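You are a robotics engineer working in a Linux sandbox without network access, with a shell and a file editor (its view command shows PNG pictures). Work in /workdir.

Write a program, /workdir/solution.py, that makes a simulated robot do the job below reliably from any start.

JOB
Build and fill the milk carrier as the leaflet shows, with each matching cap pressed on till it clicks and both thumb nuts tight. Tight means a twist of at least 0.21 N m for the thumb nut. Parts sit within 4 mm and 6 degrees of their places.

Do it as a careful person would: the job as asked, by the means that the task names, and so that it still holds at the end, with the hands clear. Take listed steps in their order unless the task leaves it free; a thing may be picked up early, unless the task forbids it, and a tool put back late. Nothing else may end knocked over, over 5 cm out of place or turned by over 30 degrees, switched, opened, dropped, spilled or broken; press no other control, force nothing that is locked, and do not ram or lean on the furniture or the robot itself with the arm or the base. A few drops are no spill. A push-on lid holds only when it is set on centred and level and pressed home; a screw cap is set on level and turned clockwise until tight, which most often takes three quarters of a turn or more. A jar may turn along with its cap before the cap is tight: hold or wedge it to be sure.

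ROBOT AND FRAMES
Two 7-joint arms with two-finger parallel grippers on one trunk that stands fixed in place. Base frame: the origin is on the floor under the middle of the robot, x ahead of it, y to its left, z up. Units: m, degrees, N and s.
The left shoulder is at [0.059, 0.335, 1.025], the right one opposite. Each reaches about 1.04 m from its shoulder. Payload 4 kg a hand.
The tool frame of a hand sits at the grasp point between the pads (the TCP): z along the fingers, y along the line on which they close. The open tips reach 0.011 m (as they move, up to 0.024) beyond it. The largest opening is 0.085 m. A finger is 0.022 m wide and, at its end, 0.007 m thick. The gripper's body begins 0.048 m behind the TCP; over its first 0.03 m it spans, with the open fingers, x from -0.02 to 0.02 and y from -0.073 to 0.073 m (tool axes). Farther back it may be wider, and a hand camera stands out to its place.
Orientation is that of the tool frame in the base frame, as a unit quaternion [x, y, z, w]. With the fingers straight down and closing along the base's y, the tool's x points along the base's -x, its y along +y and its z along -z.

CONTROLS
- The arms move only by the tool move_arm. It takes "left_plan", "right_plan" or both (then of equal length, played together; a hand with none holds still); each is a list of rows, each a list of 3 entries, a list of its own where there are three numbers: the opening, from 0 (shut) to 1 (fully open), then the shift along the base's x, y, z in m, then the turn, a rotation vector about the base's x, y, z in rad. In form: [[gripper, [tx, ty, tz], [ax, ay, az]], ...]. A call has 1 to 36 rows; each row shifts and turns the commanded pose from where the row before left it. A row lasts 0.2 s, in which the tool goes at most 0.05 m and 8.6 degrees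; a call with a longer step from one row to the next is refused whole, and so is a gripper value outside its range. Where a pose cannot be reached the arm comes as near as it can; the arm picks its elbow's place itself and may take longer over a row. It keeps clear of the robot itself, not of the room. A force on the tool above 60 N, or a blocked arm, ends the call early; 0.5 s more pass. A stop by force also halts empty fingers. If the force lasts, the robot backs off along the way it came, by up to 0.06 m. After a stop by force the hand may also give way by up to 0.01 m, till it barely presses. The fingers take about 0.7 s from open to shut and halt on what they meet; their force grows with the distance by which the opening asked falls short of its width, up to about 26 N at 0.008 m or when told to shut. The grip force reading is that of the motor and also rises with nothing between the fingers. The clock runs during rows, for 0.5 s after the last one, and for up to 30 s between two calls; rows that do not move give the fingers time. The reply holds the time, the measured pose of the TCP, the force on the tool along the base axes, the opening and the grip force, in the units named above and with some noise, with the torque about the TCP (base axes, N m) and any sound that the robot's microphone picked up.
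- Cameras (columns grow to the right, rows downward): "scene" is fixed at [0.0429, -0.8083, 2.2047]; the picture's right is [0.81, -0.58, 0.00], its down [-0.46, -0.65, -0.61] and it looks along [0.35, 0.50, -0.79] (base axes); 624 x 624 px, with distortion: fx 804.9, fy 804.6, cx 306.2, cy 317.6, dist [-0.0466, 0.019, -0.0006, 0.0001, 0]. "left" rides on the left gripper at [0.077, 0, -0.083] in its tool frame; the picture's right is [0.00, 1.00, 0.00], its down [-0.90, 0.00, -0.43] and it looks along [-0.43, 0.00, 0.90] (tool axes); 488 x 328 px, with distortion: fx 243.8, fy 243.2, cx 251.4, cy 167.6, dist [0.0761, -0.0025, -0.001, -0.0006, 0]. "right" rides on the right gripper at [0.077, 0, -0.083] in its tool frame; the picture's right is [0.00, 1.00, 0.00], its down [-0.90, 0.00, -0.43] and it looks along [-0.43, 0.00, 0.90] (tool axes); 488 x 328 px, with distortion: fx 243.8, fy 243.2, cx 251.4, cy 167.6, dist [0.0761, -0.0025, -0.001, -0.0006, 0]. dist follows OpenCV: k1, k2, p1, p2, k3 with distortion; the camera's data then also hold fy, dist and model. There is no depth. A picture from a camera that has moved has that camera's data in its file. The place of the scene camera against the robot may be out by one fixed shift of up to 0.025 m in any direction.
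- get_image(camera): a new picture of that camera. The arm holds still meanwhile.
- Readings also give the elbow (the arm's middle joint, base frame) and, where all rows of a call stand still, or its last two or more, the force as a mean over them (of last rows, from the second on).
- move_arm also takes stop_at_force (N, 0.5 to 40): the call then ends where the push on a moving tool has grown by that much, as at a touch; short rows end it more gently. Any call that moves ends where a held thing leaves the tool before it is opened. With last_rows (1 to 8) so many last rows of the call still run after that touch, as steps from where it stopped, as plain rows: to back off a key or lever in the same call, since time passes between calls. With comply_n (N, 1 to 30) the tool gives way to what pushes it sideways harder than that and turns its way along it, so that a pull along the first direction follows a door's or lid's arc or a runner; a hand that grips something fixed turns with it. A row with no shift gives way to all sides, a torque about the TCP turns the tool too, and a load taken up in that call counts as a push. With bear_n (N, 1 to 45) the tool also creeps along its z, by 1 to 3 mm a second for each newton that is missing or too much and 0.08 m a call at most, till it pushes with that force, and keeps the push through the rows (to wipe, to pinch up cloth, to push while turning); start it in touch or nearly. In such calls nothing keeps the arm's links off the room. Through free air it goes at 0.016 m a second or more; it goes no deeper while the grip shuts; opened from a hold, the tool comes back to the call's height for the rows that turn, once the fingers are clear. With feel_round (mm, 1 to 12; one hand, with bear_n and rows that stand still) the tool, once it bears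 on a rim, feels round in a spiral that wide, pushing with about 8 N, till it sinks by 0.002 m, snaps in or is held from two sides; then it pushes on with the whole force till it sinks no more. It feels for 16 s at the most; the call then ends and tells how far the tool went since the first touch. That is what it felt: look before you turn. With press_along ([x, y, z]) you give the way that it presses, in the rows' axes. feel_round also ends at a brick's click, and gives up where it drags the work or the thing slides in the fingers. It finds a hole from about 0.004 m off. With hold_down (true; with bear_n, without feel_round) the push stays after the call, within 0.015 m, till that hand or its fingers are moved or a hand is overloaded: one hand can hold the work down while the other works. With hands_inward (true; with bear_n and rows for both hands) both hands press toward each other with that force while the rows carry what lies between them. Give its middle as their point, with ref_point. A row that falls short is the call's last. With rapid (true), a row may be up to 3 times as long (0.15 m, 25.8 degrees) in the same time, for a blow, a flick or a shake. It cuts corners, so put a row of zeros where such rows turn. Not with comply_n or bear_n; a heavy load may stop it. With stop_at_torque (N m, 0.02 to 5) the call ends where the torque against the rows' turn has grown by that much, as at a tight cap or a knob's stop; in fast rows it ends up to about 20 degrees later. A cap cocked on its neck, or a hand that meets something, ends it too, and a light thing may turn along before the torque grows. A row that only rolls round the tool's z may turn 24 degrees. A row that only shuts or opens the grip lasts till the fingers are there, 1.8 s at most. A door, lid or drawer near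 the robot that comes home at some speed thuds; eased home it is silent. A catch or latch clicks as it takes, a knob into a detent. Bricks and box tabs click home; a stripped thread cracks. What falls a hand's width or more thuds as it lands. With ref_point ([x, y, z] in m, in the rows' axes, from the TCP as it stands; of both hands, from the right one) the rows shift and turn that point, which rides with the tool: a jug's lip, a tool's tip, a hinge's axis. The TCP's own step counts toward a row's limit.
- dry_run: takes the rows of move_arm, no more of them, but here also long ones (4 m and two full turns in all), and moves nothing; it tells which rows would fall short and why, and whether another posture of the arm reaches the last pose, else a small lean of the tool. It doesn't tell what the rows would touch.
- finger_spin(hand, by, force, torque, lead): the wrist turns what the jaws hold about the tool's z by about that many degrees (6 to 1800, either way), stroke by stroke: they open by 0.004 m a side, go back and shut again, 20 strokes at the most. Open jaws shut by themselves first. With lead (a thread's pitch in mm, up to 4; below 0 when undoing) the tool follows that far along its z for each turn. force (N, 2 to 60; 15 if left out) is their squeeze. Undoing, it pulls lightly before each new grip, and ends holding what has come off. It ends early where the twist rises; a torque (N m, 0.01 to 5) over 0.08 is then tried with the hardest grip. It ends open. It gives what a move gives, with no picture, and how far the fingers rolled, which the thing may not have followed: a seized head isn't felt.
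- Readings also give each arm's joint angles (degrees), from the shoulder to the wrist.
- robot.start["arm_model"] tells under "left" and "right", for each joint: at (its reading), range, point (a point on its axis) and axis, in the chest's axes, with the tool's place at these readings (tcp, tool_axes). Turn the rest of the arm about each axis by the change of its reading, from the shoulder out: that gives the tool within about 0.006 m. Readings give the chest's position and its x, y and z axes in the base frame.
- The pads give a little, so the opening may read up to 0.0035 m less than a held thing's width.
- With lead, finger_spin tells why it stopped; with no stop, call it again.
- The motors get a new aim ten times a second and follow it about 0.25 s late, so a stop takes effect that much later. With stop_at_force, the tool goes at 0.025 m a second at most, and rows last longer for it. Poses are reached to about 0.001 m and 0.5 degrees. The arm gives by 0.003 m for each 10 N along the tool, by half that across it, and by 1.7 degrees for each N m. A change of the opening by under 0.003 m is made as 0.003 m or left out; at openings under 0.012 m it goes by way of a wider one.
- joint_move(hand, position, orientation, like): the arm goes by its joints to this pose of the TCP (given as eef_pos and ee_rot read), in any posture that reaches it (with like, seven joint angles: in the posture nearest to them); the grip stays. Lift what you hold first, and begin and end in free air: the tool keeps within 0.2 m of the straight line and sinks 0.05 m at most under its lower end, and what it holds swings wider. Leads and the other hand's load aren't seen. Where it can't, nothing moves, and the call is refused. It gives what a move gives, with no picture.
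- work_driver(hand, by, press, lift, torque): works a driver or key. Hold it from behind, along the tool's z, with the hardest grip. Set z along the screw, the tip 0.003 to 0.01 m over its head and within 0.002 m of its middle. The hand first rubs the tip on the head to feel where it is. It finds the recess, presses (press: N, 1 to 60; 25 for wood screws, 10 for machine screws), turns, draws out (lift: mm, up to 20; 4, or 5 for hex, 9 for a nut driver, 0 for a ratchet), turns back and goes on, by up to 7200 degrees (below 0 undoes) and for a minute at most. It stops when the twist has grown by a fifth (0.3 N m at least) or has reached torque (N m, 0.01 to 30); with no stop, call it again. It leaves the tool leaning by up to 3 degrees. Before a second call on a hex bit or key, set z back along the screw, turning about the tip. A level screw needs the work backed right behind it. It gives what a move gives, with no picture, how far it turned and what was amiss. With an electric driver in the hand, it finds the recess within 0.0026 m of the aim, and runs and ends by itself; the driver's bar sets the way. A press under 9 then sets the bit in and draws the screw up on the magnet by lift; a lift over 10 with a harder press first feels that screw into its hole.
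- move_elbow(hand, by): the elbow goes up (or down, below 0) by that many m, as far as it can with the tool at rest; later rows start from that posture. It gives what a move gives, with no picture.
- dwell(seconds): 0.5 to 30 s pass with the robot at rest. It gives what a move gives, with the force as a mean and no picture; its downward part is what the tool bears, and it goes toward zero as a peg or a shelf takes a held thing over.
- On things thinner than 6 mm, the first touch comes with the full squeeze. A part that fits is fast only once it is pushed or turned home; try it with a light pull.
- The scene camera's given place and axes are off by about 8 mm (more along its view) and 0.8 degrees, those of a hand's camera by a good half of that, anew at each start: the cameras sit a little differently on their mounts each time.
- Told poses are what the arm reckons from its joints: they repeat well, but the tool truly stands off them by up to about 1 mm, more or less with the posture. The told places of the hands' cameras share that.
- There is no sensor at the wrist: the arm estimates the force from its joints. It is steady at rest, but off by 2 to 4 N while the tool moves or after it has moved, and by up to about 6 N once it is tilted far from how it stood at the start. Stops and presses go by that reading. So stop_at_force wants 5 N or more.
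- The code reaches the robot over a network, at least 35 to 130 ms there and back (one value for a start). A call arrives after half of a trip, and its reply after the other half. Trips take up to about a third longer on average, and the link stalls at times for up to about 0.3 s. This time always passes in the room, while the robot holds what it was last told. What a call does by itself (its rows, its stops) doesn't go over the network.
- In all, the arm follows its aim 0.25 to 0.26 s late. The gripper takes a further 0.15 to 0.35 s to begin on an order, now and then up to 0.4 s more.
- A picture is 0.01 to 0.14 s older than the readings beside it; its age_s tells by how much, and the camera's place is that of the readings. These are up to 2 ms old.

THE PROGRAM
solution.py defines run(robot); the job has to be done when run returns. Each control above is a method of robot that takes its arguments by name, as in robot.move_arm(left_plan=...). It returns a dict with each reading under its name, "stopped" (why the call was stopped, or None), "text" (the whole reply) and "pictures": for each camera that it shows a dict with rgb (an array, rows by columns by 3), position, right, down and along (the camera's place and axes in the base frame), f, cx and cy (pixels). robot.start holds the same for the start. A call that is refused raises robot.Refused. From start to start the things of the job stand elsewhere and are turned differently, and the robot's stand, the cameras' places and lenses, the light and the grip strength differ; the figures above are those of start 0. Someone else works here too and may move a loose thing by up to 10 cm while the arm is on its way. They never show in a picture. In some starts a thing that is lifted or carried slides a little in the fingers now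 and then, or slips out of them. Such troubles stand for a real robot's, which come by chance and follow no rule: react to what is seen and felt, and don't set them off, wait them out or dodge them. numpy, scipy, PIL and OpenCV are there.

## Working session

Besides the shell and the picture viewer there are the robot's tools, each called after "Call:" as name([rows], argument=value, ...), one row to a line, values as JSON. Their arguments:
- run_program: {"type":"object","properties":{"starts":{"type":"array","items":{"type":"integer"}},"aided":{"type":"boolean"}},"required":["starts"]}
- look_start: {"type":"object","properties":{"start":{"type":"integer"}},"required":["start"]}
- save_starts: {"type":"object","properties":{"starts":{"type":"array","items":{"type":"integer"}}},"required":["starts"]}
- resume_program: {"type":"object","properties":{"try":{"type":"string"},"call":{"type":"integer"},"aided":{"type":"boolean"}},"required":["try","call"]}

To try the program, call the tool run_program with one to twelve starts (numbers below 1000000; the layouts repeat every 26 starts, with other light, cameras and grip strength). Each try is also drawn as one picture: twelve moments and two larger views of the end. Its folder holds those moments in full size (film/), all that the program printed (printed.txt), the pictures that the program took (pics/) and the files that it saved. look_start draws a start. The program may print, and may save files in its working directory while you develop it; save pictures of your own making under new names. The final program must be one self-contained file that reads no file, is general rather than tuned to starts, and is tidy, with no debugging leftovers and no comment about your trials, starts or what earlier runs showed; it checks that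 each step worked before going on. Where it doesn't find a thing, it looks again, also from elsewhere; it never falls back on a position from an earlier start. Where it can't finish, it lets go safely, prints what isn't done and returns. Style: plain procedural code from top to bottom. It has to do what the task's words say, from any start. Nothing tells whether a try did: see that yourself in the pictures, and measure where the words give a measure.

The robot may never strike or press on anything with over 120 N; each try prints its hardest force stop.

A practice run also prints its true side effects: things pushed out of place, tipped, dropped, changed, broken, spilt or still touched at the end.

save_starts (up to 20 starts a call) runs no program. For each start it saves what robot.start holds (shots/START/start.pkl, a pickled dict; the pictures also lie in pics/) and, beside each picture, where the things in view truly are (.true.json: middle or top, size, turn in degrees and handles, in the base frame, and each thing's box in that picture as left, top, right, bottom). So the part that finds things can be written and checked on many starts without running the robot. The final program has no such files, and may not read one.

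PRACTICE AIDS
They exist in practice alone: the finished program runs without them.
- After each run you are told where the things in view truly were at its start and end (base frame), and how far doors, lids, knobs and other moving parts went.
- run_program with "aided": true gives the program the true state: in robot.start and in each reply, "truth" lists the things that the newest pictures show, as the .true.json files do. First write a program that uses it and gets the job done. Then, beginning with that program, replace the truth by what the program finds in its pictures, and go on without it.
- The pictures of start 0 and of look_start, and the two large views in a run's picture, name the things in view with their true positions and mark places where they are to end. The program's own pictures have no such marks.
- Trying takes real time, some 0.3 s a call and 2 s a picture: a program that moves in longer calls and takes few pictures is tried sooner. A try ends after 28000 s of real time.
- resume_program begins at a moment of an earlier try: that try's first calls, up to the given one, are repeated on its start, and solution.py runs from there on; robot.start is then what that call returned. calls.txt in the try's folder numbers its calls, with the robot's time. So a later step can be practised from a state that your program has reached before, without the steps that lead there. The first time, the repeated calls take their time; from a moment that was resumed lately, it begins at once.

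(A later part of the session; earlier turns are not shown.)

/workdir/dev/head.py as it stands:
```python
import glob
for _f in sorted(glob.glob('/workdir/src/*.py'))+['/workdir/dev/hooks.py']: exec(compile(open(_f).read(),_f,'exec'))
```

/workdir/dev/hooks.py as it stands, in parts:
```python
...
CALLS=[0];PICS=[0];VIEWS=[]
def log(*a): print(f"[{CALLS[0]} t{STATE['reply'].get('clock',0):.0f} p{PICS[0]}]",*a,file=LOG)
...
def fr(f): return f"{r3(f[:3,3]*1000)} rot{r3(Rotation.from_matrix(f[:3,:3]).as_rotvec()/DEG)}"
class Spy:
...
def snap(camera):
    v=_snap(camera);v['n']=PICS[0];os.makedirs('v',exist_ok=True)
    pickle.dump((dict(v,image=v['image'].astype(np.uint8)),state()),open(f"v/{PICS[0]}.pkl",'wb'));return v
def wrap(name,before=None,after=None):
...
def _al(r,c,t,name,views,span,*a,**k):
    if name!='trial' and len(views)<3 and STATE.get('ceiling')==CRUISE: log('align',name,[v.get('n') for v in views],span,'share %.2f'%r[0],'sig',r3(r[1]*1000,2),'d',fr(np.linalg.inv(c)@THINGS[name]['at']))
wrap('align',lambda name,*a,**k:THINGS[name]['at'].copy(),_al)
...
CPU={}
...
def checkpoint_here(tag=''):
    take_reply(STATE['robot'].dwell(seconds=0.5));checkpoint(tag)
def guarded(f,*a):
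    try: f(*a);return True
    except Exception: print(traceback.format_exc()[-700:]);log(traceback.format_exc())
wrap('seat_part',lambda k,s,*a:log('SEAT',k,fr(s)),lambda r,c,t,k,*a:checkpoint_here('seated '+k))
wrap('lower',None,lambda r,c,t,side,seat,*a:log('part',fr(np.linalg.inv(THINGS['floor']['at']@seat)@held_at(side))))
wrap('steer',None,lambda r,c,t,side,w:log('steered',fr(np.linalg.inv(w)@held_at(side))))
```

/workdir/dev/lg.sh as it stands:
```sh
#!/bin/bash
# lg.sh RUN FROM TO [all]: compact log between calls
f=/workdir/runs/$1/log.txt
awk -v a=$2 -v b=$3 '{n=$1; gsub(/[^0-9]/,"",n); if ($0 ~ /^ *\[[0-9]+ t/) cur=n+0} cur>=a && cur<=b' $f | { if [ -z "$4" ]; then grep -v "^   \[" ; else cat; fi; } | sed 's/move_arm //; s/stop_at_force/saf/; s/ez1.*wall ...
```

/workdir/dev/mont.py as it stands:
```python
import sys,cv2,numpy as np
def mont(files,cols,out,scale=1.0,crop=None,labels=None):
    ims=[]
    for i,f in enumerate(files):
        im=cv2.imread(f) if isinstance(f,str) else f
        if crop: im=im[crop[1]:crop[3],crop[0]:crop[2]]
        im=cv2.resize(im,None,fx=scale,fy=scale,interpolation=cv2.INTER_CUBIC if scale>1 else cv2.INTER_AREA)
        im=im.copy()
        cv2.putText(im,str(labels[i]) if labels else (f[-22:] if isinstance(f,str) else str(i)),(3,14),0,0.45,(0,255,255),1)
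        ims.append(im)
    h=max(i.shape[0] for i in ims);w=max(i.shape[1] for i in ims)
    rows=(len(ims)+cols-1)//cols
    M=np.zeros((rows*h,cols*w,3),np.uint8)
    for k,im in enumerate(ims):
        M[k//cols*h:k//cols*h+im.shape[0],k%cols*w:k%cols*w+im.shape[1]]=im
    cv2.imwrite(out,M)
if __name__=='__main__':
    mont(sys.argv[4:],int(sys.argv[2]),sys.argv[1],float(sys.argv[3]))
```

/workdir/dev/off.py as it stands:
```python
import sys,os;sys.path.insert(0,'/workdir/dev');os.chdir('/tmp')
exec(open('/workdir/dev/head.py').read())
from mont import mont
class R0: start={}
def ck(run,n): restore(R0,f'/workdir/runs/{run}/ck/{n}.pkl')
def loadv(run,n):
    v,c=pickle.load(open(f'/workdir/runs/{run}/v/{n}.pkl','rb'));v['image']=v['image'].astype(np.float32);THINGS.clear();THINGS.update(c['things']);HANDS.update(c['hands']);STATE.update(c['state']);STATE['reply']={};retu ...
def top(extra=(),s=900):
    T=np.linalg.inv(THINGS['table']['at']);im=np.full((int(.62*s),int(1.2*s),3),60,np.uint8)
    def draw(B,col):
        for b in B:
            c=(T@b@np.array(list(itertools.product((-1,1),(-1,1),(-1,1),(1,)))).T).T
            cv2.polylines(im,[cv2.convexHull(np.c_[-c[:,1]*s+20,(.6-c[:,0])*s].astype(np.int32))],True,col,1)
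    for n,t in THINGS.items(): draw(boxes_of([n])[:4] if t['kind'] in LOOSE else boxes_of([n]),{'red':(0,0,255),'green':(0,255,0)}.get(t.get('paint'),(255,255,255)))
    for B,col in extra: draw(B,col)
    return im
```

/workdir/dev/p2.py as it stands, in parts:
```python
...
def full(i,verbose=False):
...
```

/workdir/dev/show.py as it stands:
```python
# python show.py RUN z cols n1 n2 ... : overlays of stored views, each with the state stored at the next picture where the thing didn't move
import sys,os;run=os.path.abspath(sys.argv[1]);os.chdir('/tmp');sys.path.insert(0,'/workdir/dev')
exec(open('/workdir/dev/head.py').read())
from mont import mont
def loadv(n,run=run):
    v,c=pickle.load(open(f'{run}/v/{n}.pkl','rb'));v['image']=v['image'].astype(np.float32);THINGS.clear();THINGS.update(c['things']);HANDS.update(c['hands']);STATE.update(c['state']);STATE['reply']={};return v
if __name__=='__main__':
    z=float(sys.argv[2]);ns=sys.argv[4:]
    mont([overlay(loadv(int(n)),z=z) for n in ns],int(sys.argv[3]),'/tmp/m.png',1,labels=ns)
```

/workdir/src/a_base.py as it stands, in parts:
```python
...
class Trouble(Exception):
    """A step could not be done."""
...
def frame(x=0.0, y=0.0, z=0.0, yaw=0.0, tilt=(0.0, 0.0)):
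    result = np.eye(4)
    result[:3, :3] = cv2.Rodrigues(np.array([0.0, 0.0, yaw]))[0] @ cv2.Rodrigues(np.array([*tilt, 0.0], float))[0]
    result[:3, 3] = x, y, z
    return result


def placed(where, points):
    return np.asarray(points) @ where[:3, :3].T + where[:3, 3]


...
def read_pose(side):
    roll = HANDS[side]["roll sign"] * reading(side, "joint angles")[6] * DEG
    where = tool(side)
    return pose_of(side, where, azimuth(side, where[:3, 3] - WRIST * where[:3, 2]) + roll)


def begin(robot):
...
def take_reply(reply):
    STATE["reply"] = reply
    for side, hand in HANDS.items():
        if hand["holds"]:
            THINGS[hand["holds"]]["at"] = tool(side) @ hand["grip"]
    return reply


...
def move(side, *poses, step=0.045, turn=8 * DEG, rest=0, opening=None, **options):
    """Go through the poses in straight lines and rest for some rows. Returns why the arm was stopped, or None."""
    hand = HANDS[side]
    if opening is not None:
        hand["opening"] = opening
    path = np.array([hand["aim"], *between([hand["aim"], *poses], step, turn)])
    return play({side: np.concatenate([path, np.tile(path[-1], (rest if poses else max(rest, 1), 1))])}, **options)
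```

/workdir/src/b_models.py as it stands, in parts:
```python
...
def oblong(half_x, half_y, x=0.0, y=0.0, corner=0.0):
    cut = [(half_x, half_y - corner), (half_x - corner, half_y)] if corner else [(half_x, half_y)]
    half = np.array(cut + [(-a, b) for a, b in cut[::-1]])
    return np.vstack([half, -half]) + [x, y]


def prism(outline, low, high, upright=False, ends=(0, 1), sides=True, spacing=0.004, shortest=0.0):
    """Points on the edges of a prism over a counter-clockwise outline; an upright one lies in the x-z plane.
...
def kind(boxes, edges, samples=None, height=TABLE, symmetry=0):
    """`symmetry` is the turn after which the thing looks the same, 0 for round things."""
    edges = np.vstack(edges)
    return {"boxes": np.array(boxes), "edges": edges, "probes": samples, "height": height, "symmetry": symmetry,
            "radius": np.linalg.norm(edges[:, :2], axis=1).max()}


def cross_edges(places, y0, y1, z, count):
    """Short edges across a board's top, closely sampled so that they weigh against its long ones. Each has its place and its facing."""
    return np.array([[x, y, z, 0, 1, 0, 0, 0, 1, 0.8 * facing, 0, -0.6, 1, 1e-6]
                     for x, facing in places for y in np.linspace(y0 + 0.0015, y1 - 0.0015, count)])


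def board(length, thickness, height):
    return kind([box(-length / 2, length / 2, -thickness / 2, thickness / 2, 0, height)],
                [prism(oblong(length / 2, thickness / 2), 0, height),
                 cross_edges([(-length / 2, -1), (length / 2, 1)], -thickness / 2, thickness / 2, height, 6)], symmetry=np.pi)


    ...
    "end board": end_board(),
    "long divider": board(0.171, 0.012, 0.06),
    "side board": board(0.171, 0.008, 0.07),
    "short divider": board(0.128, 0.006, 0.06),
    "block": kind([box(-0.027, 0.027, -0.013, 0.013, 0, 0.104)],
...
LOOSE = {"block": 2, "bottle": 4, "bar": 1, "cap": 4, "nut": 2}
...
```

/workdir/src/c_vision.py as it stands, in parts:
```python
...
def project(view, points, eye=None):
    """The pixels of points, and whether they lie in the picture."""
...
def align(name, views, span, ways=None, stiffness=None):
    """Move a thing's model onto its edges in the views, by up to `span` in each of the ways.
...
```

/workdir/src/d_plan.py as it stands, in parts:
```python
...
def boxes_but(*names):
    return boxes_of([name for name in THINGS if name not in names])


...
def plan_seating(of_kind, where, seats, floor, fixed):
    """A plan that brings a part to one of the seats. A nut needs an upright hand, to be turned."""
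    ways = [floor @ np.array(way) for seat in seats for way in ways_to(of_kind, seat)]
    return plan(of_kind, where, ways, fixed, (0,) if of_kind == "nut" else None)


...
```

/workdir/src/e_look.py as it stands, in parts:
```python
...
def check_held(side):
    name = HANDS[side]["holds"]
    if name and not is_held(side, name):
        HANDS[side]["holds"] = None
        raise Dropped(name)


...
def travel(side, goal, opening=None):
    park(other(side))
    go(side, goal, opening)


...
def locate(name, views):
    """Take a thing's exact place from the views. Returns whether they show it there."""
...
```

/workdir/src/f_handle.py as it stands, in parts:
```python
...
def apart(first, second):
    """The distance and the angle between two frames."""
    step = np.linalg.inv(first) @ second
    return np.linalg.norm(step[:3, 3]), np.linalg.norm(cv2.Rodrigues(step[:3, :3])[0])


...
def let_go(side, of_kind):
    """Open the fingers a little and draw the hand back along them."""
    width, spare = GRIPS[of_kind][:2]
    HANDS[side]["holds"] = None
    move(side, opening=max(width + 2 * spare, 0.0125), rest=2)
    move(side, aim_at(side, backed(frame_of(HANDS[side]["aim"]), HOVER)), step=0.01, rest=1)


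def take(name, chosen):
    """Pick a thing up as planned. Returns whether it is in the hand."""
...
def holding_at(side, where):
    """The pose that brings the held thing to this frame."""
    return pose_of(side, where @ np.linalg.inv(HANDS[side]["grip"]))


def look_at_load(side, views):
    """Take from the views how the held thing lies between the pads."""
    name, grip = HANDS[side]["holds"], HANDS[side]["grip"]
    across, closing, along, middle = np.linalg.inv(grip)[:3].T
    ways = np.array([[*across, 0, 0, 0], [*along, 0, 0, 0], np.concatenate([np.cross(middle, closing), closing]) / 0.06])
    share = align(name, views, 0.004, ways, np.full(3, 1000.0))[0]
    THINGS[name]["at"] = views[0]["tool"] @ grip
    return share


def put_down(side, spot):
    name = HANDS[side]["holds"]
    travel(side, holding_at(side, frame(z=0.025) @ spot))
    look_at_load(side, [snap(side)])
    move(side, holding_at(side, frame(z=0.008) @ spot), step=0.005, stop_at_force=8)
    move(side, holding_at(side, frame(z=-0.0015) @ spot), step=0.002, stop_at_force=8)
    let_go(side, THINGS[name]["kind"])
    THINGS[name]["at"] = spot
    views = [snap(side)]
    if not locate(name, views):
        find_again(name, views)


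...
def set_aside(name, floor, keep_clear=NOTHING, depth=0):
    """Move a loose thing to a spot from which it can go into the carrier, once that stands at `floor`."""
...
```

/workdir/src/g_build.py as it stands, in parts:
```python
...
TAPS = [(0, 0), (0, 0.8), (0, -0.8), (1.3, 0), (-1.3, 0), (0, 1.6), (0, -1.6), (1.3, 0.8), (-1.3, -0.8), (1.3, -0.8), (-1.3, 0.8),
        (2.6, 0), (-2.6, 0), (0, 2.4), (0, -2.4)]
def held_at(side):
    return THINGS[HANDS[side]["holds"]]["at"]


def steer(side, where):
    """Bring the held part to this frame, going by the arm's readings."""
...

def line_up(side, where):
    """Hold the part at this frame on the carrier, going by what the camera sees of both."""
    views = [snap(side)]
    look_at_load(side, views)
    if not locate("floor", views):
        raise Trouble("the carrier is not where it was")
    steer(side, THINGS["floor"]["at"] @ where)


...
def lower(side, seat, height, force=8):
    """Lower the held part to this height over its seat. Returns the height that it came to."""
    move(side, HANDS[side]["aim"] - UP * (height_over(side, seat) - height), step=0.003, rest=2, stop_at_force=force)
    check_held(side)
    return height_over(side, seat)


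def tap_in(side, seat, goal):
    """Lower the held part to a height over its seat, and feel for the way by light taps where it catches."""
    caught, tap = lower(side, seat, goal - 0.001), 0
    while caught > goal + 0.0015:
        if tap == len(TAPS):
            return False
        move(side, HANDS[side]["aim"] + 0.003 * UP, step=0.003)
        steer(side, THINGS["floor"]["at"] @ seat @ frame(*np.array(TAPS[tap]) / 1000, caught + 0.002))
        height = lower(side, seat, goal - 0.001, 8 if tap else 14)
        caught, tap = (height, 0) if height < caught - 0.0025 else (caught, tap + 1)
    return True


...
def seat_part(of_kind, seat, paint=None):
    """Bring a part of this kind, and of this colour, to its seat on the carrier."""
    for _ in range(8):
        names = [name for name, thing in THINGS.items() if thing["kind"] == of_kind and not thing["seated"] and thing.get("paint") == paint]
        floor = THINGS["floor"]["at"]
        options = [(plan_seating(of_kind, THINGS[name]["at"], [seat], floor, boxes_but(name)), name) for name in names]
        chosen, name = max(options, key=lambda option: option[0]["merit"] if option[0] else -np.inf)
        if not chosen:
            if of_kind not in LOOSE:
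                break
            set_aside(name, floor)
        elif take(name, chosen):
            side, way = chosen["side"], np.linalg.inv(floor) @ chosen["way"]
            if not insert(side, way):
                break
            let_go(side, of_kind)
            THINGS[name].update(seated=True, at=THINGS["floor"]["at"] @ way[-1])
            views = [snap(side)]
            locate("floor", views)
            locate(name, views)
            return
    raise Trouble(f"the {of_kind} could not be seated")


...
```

```bash
cd /workdir; export OMP_NUM_THREADS=1; dev/lg.sh 019_start8 79 86 a; dev/lg.sh 019_start8 100 200 | grep part | cut -d' ' -f5,6 | tr '\n' ' '; python dev/show.py runs/019_start8 1.6 2 20 22 23 24
```

```text
[79 t166 p24] align long divider [24] 0.004 share 0.66 d [-1.8,0,-1.1] rot[0,0.8,0]
[79 t166 p24] align floor [24] 0.003 share 0.66 d [-0.7,0.1,0] rot[0,0,0.3]
   [80 t167] right 1 {'saf': 8} pos[403.1,-592.2,896.4] F[-2.1,-0.5,-1.6] op11.9 j7 89.7   
   [81 t168] right 1 {'saf': 8} pos[401.7,-591.2,896.3] F[-2.1,-1.1,-1.9] op11.9 j7 90.3   
[81 t168 p24] steered [-0.2,0.3,0.1] rot[-0.2,-0.2,-0.1]
   [82 t174] right 28 {'saf': 8} pos[402.2,-591.8,829.9] F[-0.9,-1,1.6] op11.9 j7 91.4  stopped in row 25 
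[82 t174 p24] part [0.1,-0.6,7.7] rot[-0.2,-0.5,0.1]
   [83 t174] right 1 {} pos[402.2,-591.8,832.7] F[-1.5,-0.8,-1.1] op11.9 j7 90.7   
   [84 t175] right 1 {'saf': 8} pos[402.1,-591.2,832.4] F[-1.2,-1.7,-1.2] op11.9 j7 90.5   
[84 t175 p24] steered [-0.1,0.2,0.5] rot[0,0,-0.1]
   [85 t177] right 6 {'saf': 14} pos[402.6,-591.5,830.1] F[-1.7,-0.3,1.2] op11.9 j7 91.1  stopped in row 5 
[85 t177 p24] part [0.4,-0.4,7.9] rot[0,-0.4,0]
   [86 t178] right 1 {} pos[402.4,-591.2,832.6] F[-1.2,-0.6,-0.8] op11.9 j7 91   
[0.5,-0.3,8.2] rot[-0.2,0.1,-0.2] [-1.4,-0.3,7.6] rot[-0.1,-0.1,0.2] [0.3,0.9,7.9] rot[0,-0.3,-0.3] [0.1,-0.3,7.9] rot[0.4,-0.2,-0.1] [0.9,0.3,8] rot[-0.1,0,0.1] [-1.2,-0.8,7.9] rot[0,0.1,-0.2] [0.8,-0.6,8] rot[0.1,0.2,-0.1] [-1.5,0.7,7.9] rot[-0.1,0,0.3] [1,-0.2,7.7] rot[0.1,-0.1,0] [-1.8,-0.4,8] rot[-0.1,-0.3,0] [-1,0.9,7.7] rot[-0.4,0,-0.3] [-0.1,-1.7,7.6] rot[0.4,0,0.1] seat_part(of_kind,seat) 98,in seat_part 
```

View /tmp/m.png

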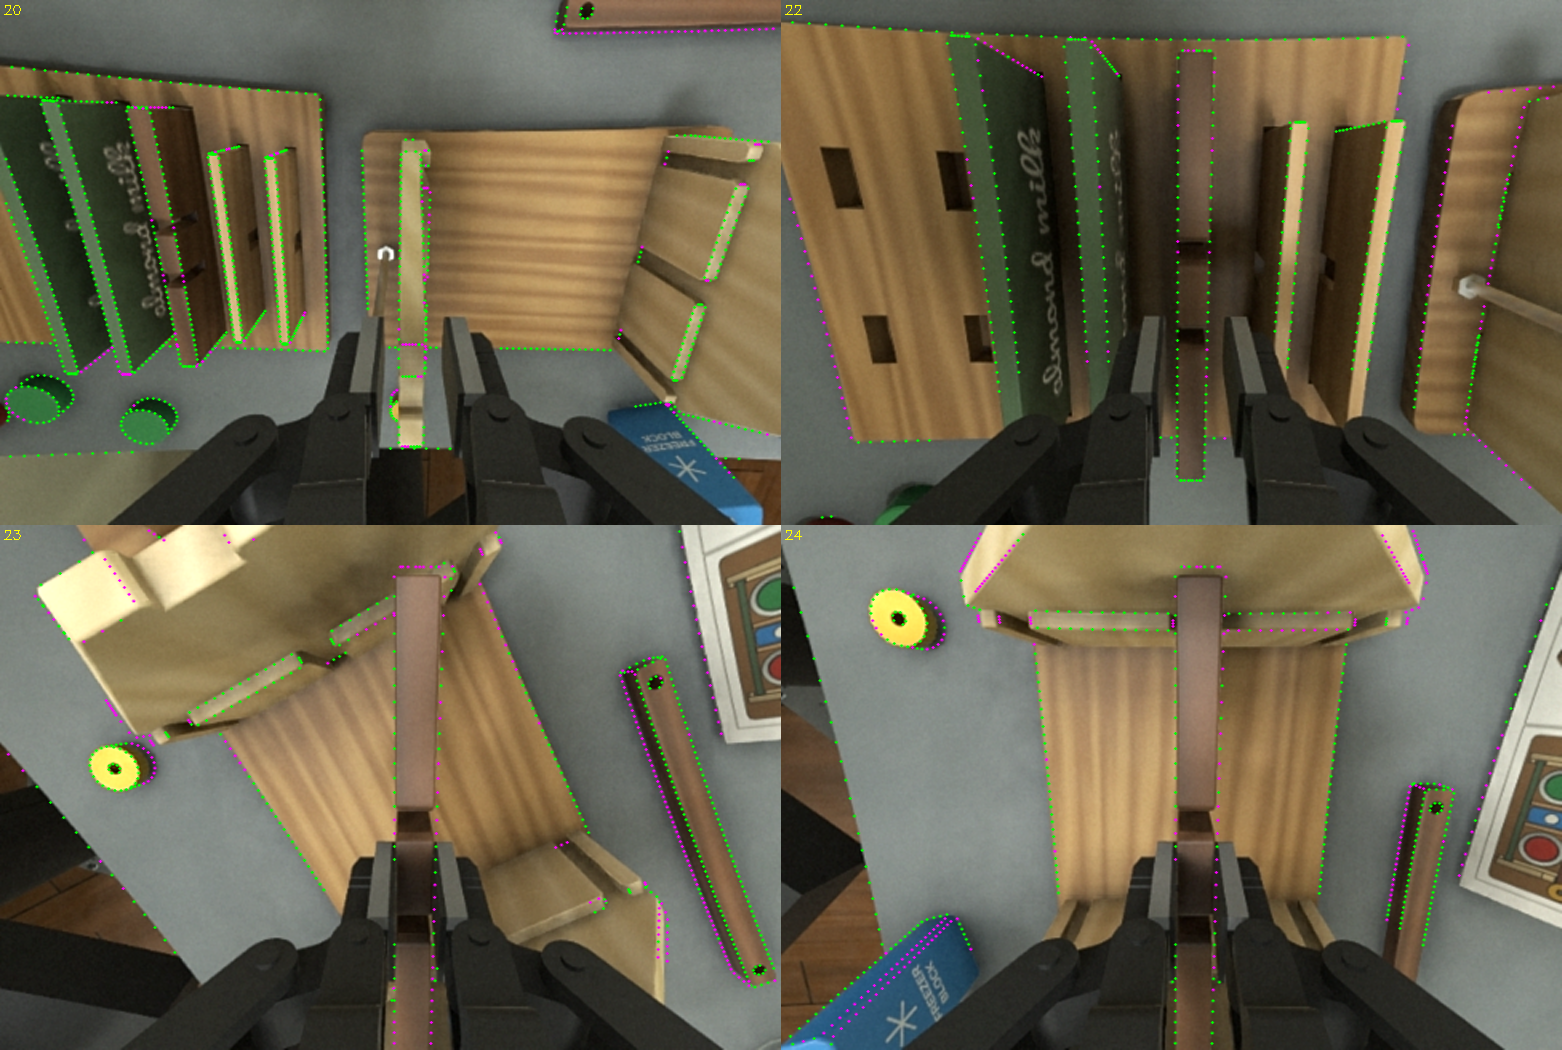

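```bash
cd /workdir; export OMP_NUM_THREADS=1; dev/lg.sh 019_start8 67 78 a; cat > dev/e9.py <<'E'
exec(open('/workdir/dev/off.py').read())
run='019_start8';name='long divider'
def strip(v,at,z,y0,y1,marks):
    X,Y=np.meshgrid(np.arange(-.1,.1,.00014),np.arange(y1,y0,-.00014));P=placed(at,np.dstack([X,Y,0*X+z]))
    px=project(v,P)[0].astype(np.float32);im=cv2.remap(v['image'],px[...,0],px[...,1],cv2.INTER_CUBIC)[:,:,::-1];im=np.clip((im-10)*1.5,0,255).astype(np.uint8).copy()
    for x in marks:
        c=int((x+.1)/.00014);im[:14,c]=(0,255,0);im[-14:,c]=(0,255,0)
    for y in(-.006,.006): im[int((y1-y)/.00014),::12]=(0,255,0)
    return im
m=(-.0855,-.023,-.013,.013,.023,.0855)
v=loadv(run,22);align(name,[v],.003);rows=[strip(v,THINGS[name]['at'],.06,-.01,.01,m)]
v=loadv(run,24)
for dz in(0,-.0075): rows+=[strip(v,THINGS[name]['at']@frame(z=dz),.06,-.01,.01,m)]
cv2.imwrite('/tmp/m.png',np.vstack(rows))
E
python dev/e9.py
```

```text
   [67 t147] right 10 {} pos[579.8,-419.3,936.1] F[-2.2,-2.2,-1.3] op19.7 j7 -45.9   
   [69 t149] right 3 {} pos[579.5,-418.6,850.7] F[-1.9,-2.4,-1.5] op19.7 j7 -47.8   
[70 t149 p22] align long divider [22] 0.003 share 0.86 d [-0.1,-0.1,0] rot[0,0,-0.3]
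   [71 t151] right 10 {'saf': 8} pos[584.8,-423.6,811] F[-2.6,-2.8,0.4] op19.7 j7 -49.7   
   [72 t153] right 2 {} pos[584.9,-423.6,811.2] F[-2.4,-3.1,0.7] op11.9 j7 -49.6   
   [73 t155] right 5 {'saf': 20} pos[584.5,-423.6,833.3] F[-3.1,-1,-2.6] op11.9 j7 -49   
[73 t155 p22] took True
   [74 t162] right 28 {} pos[401.2,-590.8,902.1] F[-1.4,-1,-1.8] op11.9 j7 65.4   
[75 t162 p23] align long divider [23] 0.004 share 0.57 d [-2.4,0,-1] rot[0,0.9,0]
[75 t162 p23] align floor [23] 0.003 share 0.70 d [0.5,0.3,0] rot[0,0,-0.1]
   [76 t163] right 1 {'saf': 8} pos[402,-590.5,903.1] F[-1.8,-1.5,-1.9] op11.9 j7 65   
   [77 t164] right 1 {'saf': 8} pos[401.4,-590,902.5] F[-1.3,-1.4,-2.8] op11.9 j7 65.2   
[77 t164 p23] steered [-0.4,0.1,0.3] rot[-0.1,0.1,0.2]
   [78 t166] right 10 {'saf': 8} pos[402.7,-591.6,896.5] F[-2.4,-1,-0.9] op11.9 j7 89.8   
```

View /tmp/m.png

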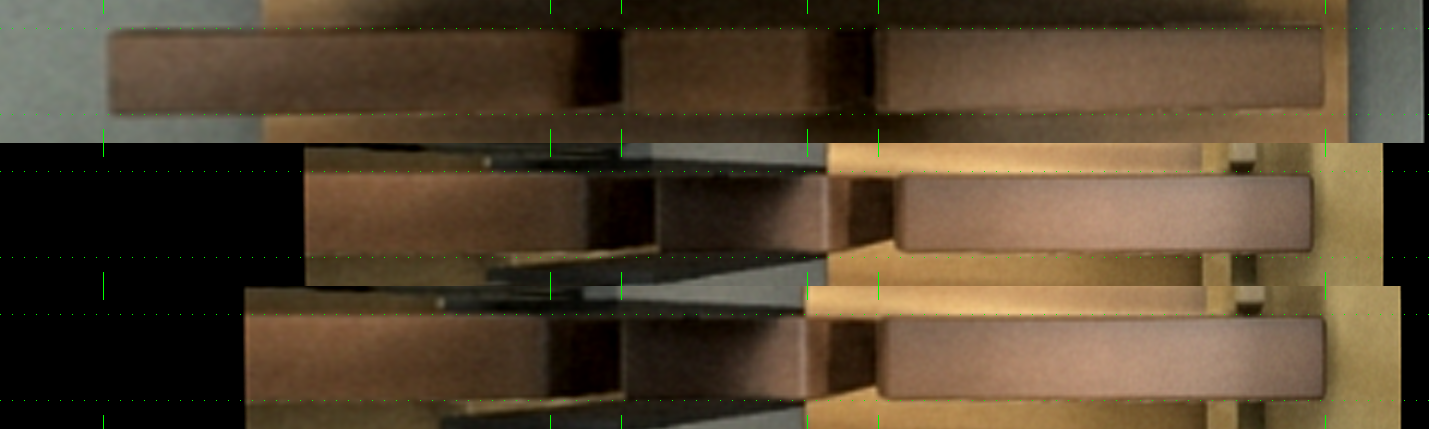

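```bash
cd /workdir; python - <<'E'
p='/workdir/src/b_models.py';s=open(p).read()
s=s.replace('''def board(length, thickness, height):
    return kind([box(-length / 2, length / 2, -thickness / 2, thickness / 2, 0, height)],
                [prism(oblong(length / 2, thickness / 2), 0, height),
                 cross_edges([(-length / 2, -1), (length / 2, 1)], -thickness / 2, thickness / 2, height, 6)], symmetry=np.pi)
''','''def board(length, thickness, height, slots=()):
    places = [(s * x, s * facing) for x, facing in [(length / 2, 1), *slots] for s in (-1, 1)]
    return kind([box(-length / 2, length / 2, -thickness / 2, thickness / 2, 0, height)],
                [prism(oblong(length / 2, thickness / 2), 0, height),
                 cross_edges(places, -thickness / 2, thickness / 2, height, 9)], symmetry=np.pi)
''').replace('board(0.171, 0.012, 0.06)','board(0.171, 0.012, 0.06, [(0.013, 1), (0.023, -1)])')
open(p,'w').write(s)
p='/workdir/src/f_handle.py';s=open(p).read()
i=s.index('def look_at_load(');j=s.index('def put_down(')
s=s[:i]+'''def look_at_load(side, views):
    """Take from the views whether the held thing has slid down or turned between the pads."""
    name, grip = HANDS[side]["holds"], HANDS[side]["grip"]
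    before, (across, closing, _, middle) = THINGS[name]["at"], np.linalg.inv(grip)[:3].T
    down, turn = np.eye(6)[2:3], np.concatenate([np.cross(middle, closing), closing]) / 0.06
    tried = []
    for drop in (0, 0.006, 0.012, 0.018):
        THINGS[name]["at"] = before @ frame(z=-drop)
        tried.append((align(name, views, 0.0035, down)[0] - 3 * drop, THINGS[name]["at"]))
    share, where = max(tried, key=lambda trial: trial[0])
    THINGS[name]["at"] = where
    if align(name, views, 0.004, np.array([down[0], turn, [*across, 0, 0, 0]]), np.full(3, 1000.0))[0] > share + 0.2:
        where = THINGS[name]["at"]
    THINGS[name]["at"] = where if apart(before, where)[0] > 0.0015 else before
    HANDS[side]["grip"] = np.linalg.inv(views[0]["tool"]) @ THINGS[name]["at"]


'''+s[j:]
open(p,'w').write(s)
p='/workdir/dev/hooks.py';s=open(p).read()
s=s.replace("""    if name!='trial' and len(views)<3""","""    if a and len(a[0])==1: return
    if name!='trial' and len(views)<3""")
s+="""
def _ll(r,c,t,side,views):
    d=np.linalg.inv(c)@HANDS[side]['grip']
    if np.abs(d-np.eye(4)).max()>1e-6: log('SLID',HANDS[side]['holds'],fr(d))
wrap('look_at_load',lambda side,v:HANDS[side]['grip'].copy(),_ll)
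"""
open(p,'w').write(s)
p='/workdir/src/g_build.py';s=open(p).read()
i=s.index('def line_up(')
s=s[:i]+'''def line_up(side, base, where):
    """Hold the part at this frame on the base, going by what the camera sees of both."""
    views = [snap(side)]
    look_at_load(side, views)
    if not locate(base, views):
        raise Trouble(f"the {THINGS[base]['kind']} is not where it was")
    steer(side, THINGS[base]["at"] @ where)


def height_over(side, seat):
    return held_at(side)[2, 3] - seat[2, 3]


def lower(side, seat, height, force=8):
    """Lower the held part to this height over its seat. Returns the height that it came to."""
    move(side, HANDS[side]["aim"] - UP * (height_over(side, seat) - height), step=0.004, rest=1, stop_at_force=force)
    check_held(side)
    return height_over(side, seat)


def tap_in(side, seat, goal):
    """Lower the held part to a height over its seat, and feel for the way by light taps where it catches."""
    caught, tap = lower(side, seat, goal - 0.001), 0
    while caught > goal + 0.003:
        if tap == len(TAPS):
            return False
        move(side, HANDS[side]["aim"] + 0.003 * UP, step=0.003)
        steer(side, seat @ frame(*np.array(TAPS[tap]) / 1000, caught + 0.002))
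        height = lower(side, seat, goal - 0.001, 8 if tap else 14)
        caught, tap = (height, 0) if height < caught - 0.0025 else (caught, tap + 1)
    return True


def push_home(side, seat):
    if not tap_in(side, seat, 0.0):
        return False
    lower(side, seat, -0.004, 10)
    return True


def press_on(side, seat):
    lower(side, seat, -0.002)
    lower(side, seat, -0.02, 35)
    log(STATE["reply"]["text"][-300:])
    return True


def screw_on(side, seat):
    lower(side, seat, -0.01)
    for k in range(3):
        take_reply(STATE["robot"].finger_spin(hand=side, by=1080, force=15, torque=0.27, lead=1.0))
        log(STATE["reply"]["text"][-400:])
        snap(side)
        if STATE["reply"]["stopped"]:
            break
    HANDS[side]["aim"] = read_pose(side)
    return True


def insert(side, base, way):
    """Lead the held part along its way on the base and make it fast. Returns whether it got there."""
    of_kind = THINGS[HANDS[side]["holds"]]["kind"]
    travel(side, holding_at(side, THINGS[base]["at"] @ way[0]))
    line_up(side, base, way[0])
    for where in way[1:-1]:
        move(side, holding_at(side, THINGS[base]["at"] @ where), step=0.004, turn=4 * DEG, stop_at_force=8)
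        line_up(side, base, where)
    if of_kind == "short divider":
        if not tap_in(side, THINGS[base]["at"] @ way[-1], 0.035):
            return False
        line_up(side, base, way[-1] @ frame(z=0.034))
    return {"cap": press_on, "nut": screw_on}.get(of_kind, push_home)(side, THINGS[base]["at"] @ way[-1])


def seat_part(of_kind, seat, paint=None, base="floor"):
    """Bring a part of this kind, and of this colour, to its seat on the base."""
    for _ in range(8):
        names = [name for name, thing in THINGS.items() if thing["kind"] == of_kind and not thing["seated"] and thing.get("paint") == paint]
        where = THINGS[base]["at"]
        options = [(plan_seating(of_kind, THINGS[name]["at"], [seat], where, boxes_but(name)), name) for name in names]
        chosen, name = max(options, key=lambda option: option[0]["merit"] if option[0] else -np.inf)
        if not chosen:
            if of_kind not in LOOSE:
                break
            set_aside(name, THINGS["floor"]["at"])
        elif take(name, chosen):
            side, way = chosen["side"], np.linalg.inv(where) @ chosen["way"]
            if not insert(side, base, way):
                break
            let_go(side, of_kind)
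            THINGS[name].update(seated=True, at=THINGS[base]["at"] @ way[-1])
            views = [snap(side)]
            locate("floor", views)
            locate(name, views)
            return name
    raise Trouble(f"the {of_kind} could not be seated")


def steps():
    for of_kind in ("end board", "long divider", "side board", "short divider", "block"):
        for seat in SEATS[of_kind]:
            yield of_kind, seat
    for x, y, paint in BOTTLE_SEATS:
        yield "bottle", frame(x, y), paint
    for name in [name for name, thing in THINGS.items() if thing["kind"] == "bottle"]:
        yield "cap", frame(z=0.128), THINGS[name]["paint"], name
    for of_kind in ("bar", "nut"):
        for seat in SEATS[of_kind]:
            yield of_kind, seat


def build():
    for step in itertools.islice(steps(), sum(thing["seated"] for thing in THINGS.values()), None):
        seat_part(*step)
E
sed -n 1,5p src/g_build.py >/dev/null
python - <<'E'
E
echo
```

```text
  File "<stdin>", line 46
    s=s[:i]+'''def line_up(side, base, where):
            ^
SyntaxError: unterminated triple-quoted string literal (detected at line 159)
```

```bash
cd /workdir; python - <<'E'
p='/workdir/src/b_models.py';s=open(p).read()
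s=s.replace('''def board(length, thickness, height):
    return kind([box(-length / 2, length / 2, -thickness / 2, thickness / 2, 0, height)],
                [prism(oblong(length / 2, thickness / 2), 0, height),
                 cross_edges([(-length / 2, -1), (length / 2, 1)], -thickness / 2, thickness / 2, height, 6)], symmetry=np.pi)
''','''def board(length, thickness, height, slots=()):
    places = [(s * x, s * facing) for x, facing in [(length / 2, 1), *slots] for s in (-1, 1)]
    return kind([box(-length / 2, length / 2, -thickness / 2, thickness / 2, 0, height)],
                [prism(oblong(length / 2, thickness / 2), 0, height),
                 cross_edges(places, -thickness / 2, thickness / 2, height, 9)], symmetry=np.pi)
''').replace('board(0.171, 0.012, 0.06)','board(0.171, 0.012, 0.06, [(0.013, 1), (0.023, -1)])')
open(p,'w').write(s)
p='/workdir/src/f_handle.py';s=open(p).read()
i=s.index('def look_at_load(');j=s.index('def put_down(')
s=s[:i]+'''def look_at_load(side, views):
    """Take from the views whether the held thing has slid down or turned between the pads."""
    name, grip = HANDS[side]["holds"], HANDS[side]["grip"]
    before, (across, closing, _, middle) = THINGS[name]["at"], np.linalg.inv(grip)[:3].T
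    down, turn = np.eye(6)[2:3], np.concatenate([np.cross(middle, closing), closing]) / 0.06
    tried = []
    for drop in (0, 0.006, 0.012, 0.018):
        THINGS[name]["at"] = before @ frame(z=-drop)
        tried.append((align(name, views, 0.0035, down)[0] - 3 * drop, THINGS[name]["at"]))
    share, where = max(tried, key=lambda trial: trial[0])
    THINGS[name]["at"] = where
    if align(name, views, 0.004, np.array([down[0], turn, [*across, 0, 0, 0]]), np.full(3, 1000.0))[0] > share + 0.2:
        where = THINGS[name]["at"]
    THINGS[name]["at"] = where if apart(before, where)[0] > 0.0015 else before
    HANDS[side]["grip"] = np.linalg.inv(views[0]["tool"]) @ THINGS[name]["at"]


'''+s[j:]
open(p,'w').write(s)
p='/workdir/dev/hooks.py';s=open(p).read()
s=s.replace("""    if name!='trial' and len(views)<3""","""    if a and len(a[0])==1: return
    if name!='trial' and len(views)<3""")
s=s.replace("""np.linalg.inv(THINGS['floor']['at']@seat)@held_at""","""np.linalg.inv(seat)@held_at""")
s+="""
def _ll(r,c,t,side,views):
    d=np.linalg.inv(c)@HANDS[side]['grip']
    if np.abs(d-np.eye(4)).max()>1e-6: log('SLID',HANDS[side]['holds'],fr(d))
wrap('look_at_load',lambda side,v:HANDS[side]['grip'].copy(),_ll)
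"""
open(p,'w').write(s)
p='/workdir/src/g_build.py';s=open(p).read()
open(p,'w').write(s[:s.index('def line_up(')])
E
cat >> src/g_build.py <<'E'
def line_up(side, base, where):
    """Hold the part at this frame on the base, going by what the camera sees of both."""
    views = [snap(side)]
    look_at_load(side, views)
    if not locate(base, views):
        raise Trouble(f"the {THINGS[base]['kind']} is not where it was")
    steer(side, THINGS[base]["at"] @ where)


def height_over(side, seat):
    return held_at(side)[2, 3] - seat[2, 3]


def lower(side, seat, height, force=8):
    """Lower the held part to this height over its seat. Returns the height that it came to."""
    move(side, HANDS[side]["aim"] - UP * (height_over(side, seat) - height), step=0.004, rest=1, stop_at_force=force)
    check_held(side)
    return height_over(side, seat)


def tap_in(side, seat, goal):
    """Lower the held part to a height over its seat, and feel for the way by light taps where it catches."""
    caught, tap = lower(side, seat, goal - 0.001), 0
    while caught > goal + 0.003:
        if tap == len(TAPS):
            return False
        move(side, HANDS[side]["aim"] + 0.003 * UP, step=0.003)
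        steer(side, seat @ frame(*np.array(TAPS[tap]) / 1000, caught + 0.002))
        height = lower(side, seat, goal - 0.001, 8 if tap else 14)
        caught, tap = (height, 0) if height < caught - 0.0025 else (caught, tap + 1)
    return True


def push_home(side, seat):
    if not tap_in(side, seat, 0.0):
        return False
    lower(side, seat, -0.004, 10)
    return True


def press_on(side, seat):
    lower(side, seat, -0.002)
    lower(side, seat, -0.02, 35)
    log(STATE["reply"]["text"][-300:])
    return True


def screw_on(side, seat):
    lower(side, seat, -0.01)
    for k in range(3):
        take_reply(STATE["robot"].finger_spin(hand=side, by=1080, force=15, torque=0.27, lead=1.0))
        log(STATE["reply"]["text"][-400:])
        snap(side)
        if STATE["reply"]["stopped"]:
            break
    HANDS[side]["aim"] = read_pose(side)
    return True


def insert(side, base, way):
    """Lead the held part along its way on the base and make it fast. Returns whether it got there."""
    of_kind = THINGS[HANDS[side]["holds"]]["kind"]
    travel(side, holding_at(side, THINGS[base]["at"] @ way[0]))
    line_up(side, base, way[0])
    for where in way[1:-1]:
        move(side, holding_at(side, THINGS[base]["at"] @ where), step=0.004, turn=4 * DEG, stop_at_force=8)
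        line_up(side, base, where)
    if of_kind == "short divider":
        if not tap_in(side, THINGS[base]["at"] @ way[-1], 0.035):
            return False
        line_up(side, base, way[-1] @ frame(z=0.034))
    return {"cap": press_on, "nut": screw_on}.get(of_kind, push_home)(side, THINGS[base]["at"] @ way[-1])


def seat_part(of_kind, seat, paint=None, base="floor"):
    """Bring a part of this kind, and of this colour, to its seat on the base."""
    for _ in range(8):
        names = [name for name, thing in THINGS.items() if thing["kind"] == of_kind and not thing["seated"] and thing.get("paint") == paint]
        where = THINGS[base]["at"]
        options = [(plan_seating(of_kind, THINGS[name]["at"], [seat], where, boxes_but(name)), name) for name in names]
        chosen, name = max(options, key=lambda option: option[0]["merit"] if option[0] else -np.inf)
        if not chosen:
            if of_kind not in LOOSE:
                break
            set_aside(name, THINGS["floor"]["at"])
        elif take(name, chosen):
            side, way = chosen["side"], np.linalg.inv(where) @ chosen["way"]
            if not insert(side, base, way):
                break
            let_go(side, of_kind)
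            THINGS[name].update(seated=True, at=THINGS[base]["at"] @ way[-1])
            views = [snap(side)]
            locate("floor", views)
            locate(name, views)
            return name
    raise Trouble(f"the {of_kind} could not be seated")


def steps():
    for of_kind in ("end board", "long divider", "side board", "short divider", "block"):
        for seat in SEATS[of_kind]:
            yield of_kind, seat
    for x, y, paint in BOTTLE_SEATS:
        yield "bottle", frame(x, y), paint
    for name in [name for name, thing in THINGS.items() if thing["kind"] == "bottle"]:
        yield "cap", frame(z=0.128), THINGS[name]["paint"], name
    for of_kind in ("bar", "nut"):
        for seat in SEATS[of_kind]:
            yield of_kind, seat


def build():
    for step in itertools.islice(steps(), sum(thing["seated"] for thing in THINGS.values()), None):
        seat_part(*step)
E
cat > dev/e10.py <<'E'
exec(open('/workdir/dev/off.py').read())
LOG=sys.stdout
for n in (14,15,18,19,23,24):
    v=loadv('019_start8',n);t=time.time();look_at_load(v['camera'],[v]);print(n,round(time.time()-t,2))
E
OMP_NUM_THREADS=1 python dev/e10.py
cat > solution.py <<'E'
exec(open('/workdir/dev/head.py').read())
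def run(robot):
    robot=Spy(robot);begin(robot)
    guarded(survey) and (checkpoint_here('survey') or guarded(make_room)) and (checkpoint_here('room') or guarded(build))
    print(CALLS,PICS,round(time.process_time()),CPU)
E
sed -i 's/print(traceback.format_exc()\[-700:\])/print(traceback.format_exc()[-200:])/' dev/hooks.py
```

```text
[0 t0 p0] align end board 1 [14] 0.004 share 0.88 sig [0.17, 0.07, 0.07] d [-1.6, -0.0, -0.0] rot[-0.0, 0.6, -0.0]
14 0.33
[0 t0 p0] align end board 1 [15] 0.004 share 0.88 sig [0.17, 0.08, 0.07] d [-2.3, -0.0, -0.2] rot[-0.0, 0.8, -0.0]
15 0.29
[0 t0 p0] align end board 2 [18] 0.004 share 0.76 sig [0.24, 0.23, 0.33] d [1.3, 0.0, -0.2] rot[0.0, -0.3, 0.0]
18 0.24
[0 t0 p0] align end board 2 [19] 0.004 share 0.77 sig [0.23, 0.18, 0.3] d [0.1, 0.0, -0.0] rot[0.0, -0.0, 0.0]
19 0.23
[0 t0 p0] align long divider [23] 0.004 share 0.82 sig [0.11, 0.22, 0.08] d [-0.1, 0.0, -0.3] rot[-0.0, -0.2, 0.0]
[0 t0 p0] SLID long divider [-0.0, 0.0, -7.3] rot[0.0, 0.0, 0.0]
23 0.22
[0 t0 p0] align long divider [24] 0.004 share 0.89 sig [0.1, 0.21, 0.08] d [0.3, -0.0, -0.1] rot[-0.0, -0.3, 0.0]
[0 t0 p0] SLID long divider [-0.0, -0.0, -7.0] rot[0.0, -0.0, 0.0]
24 0.23
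```

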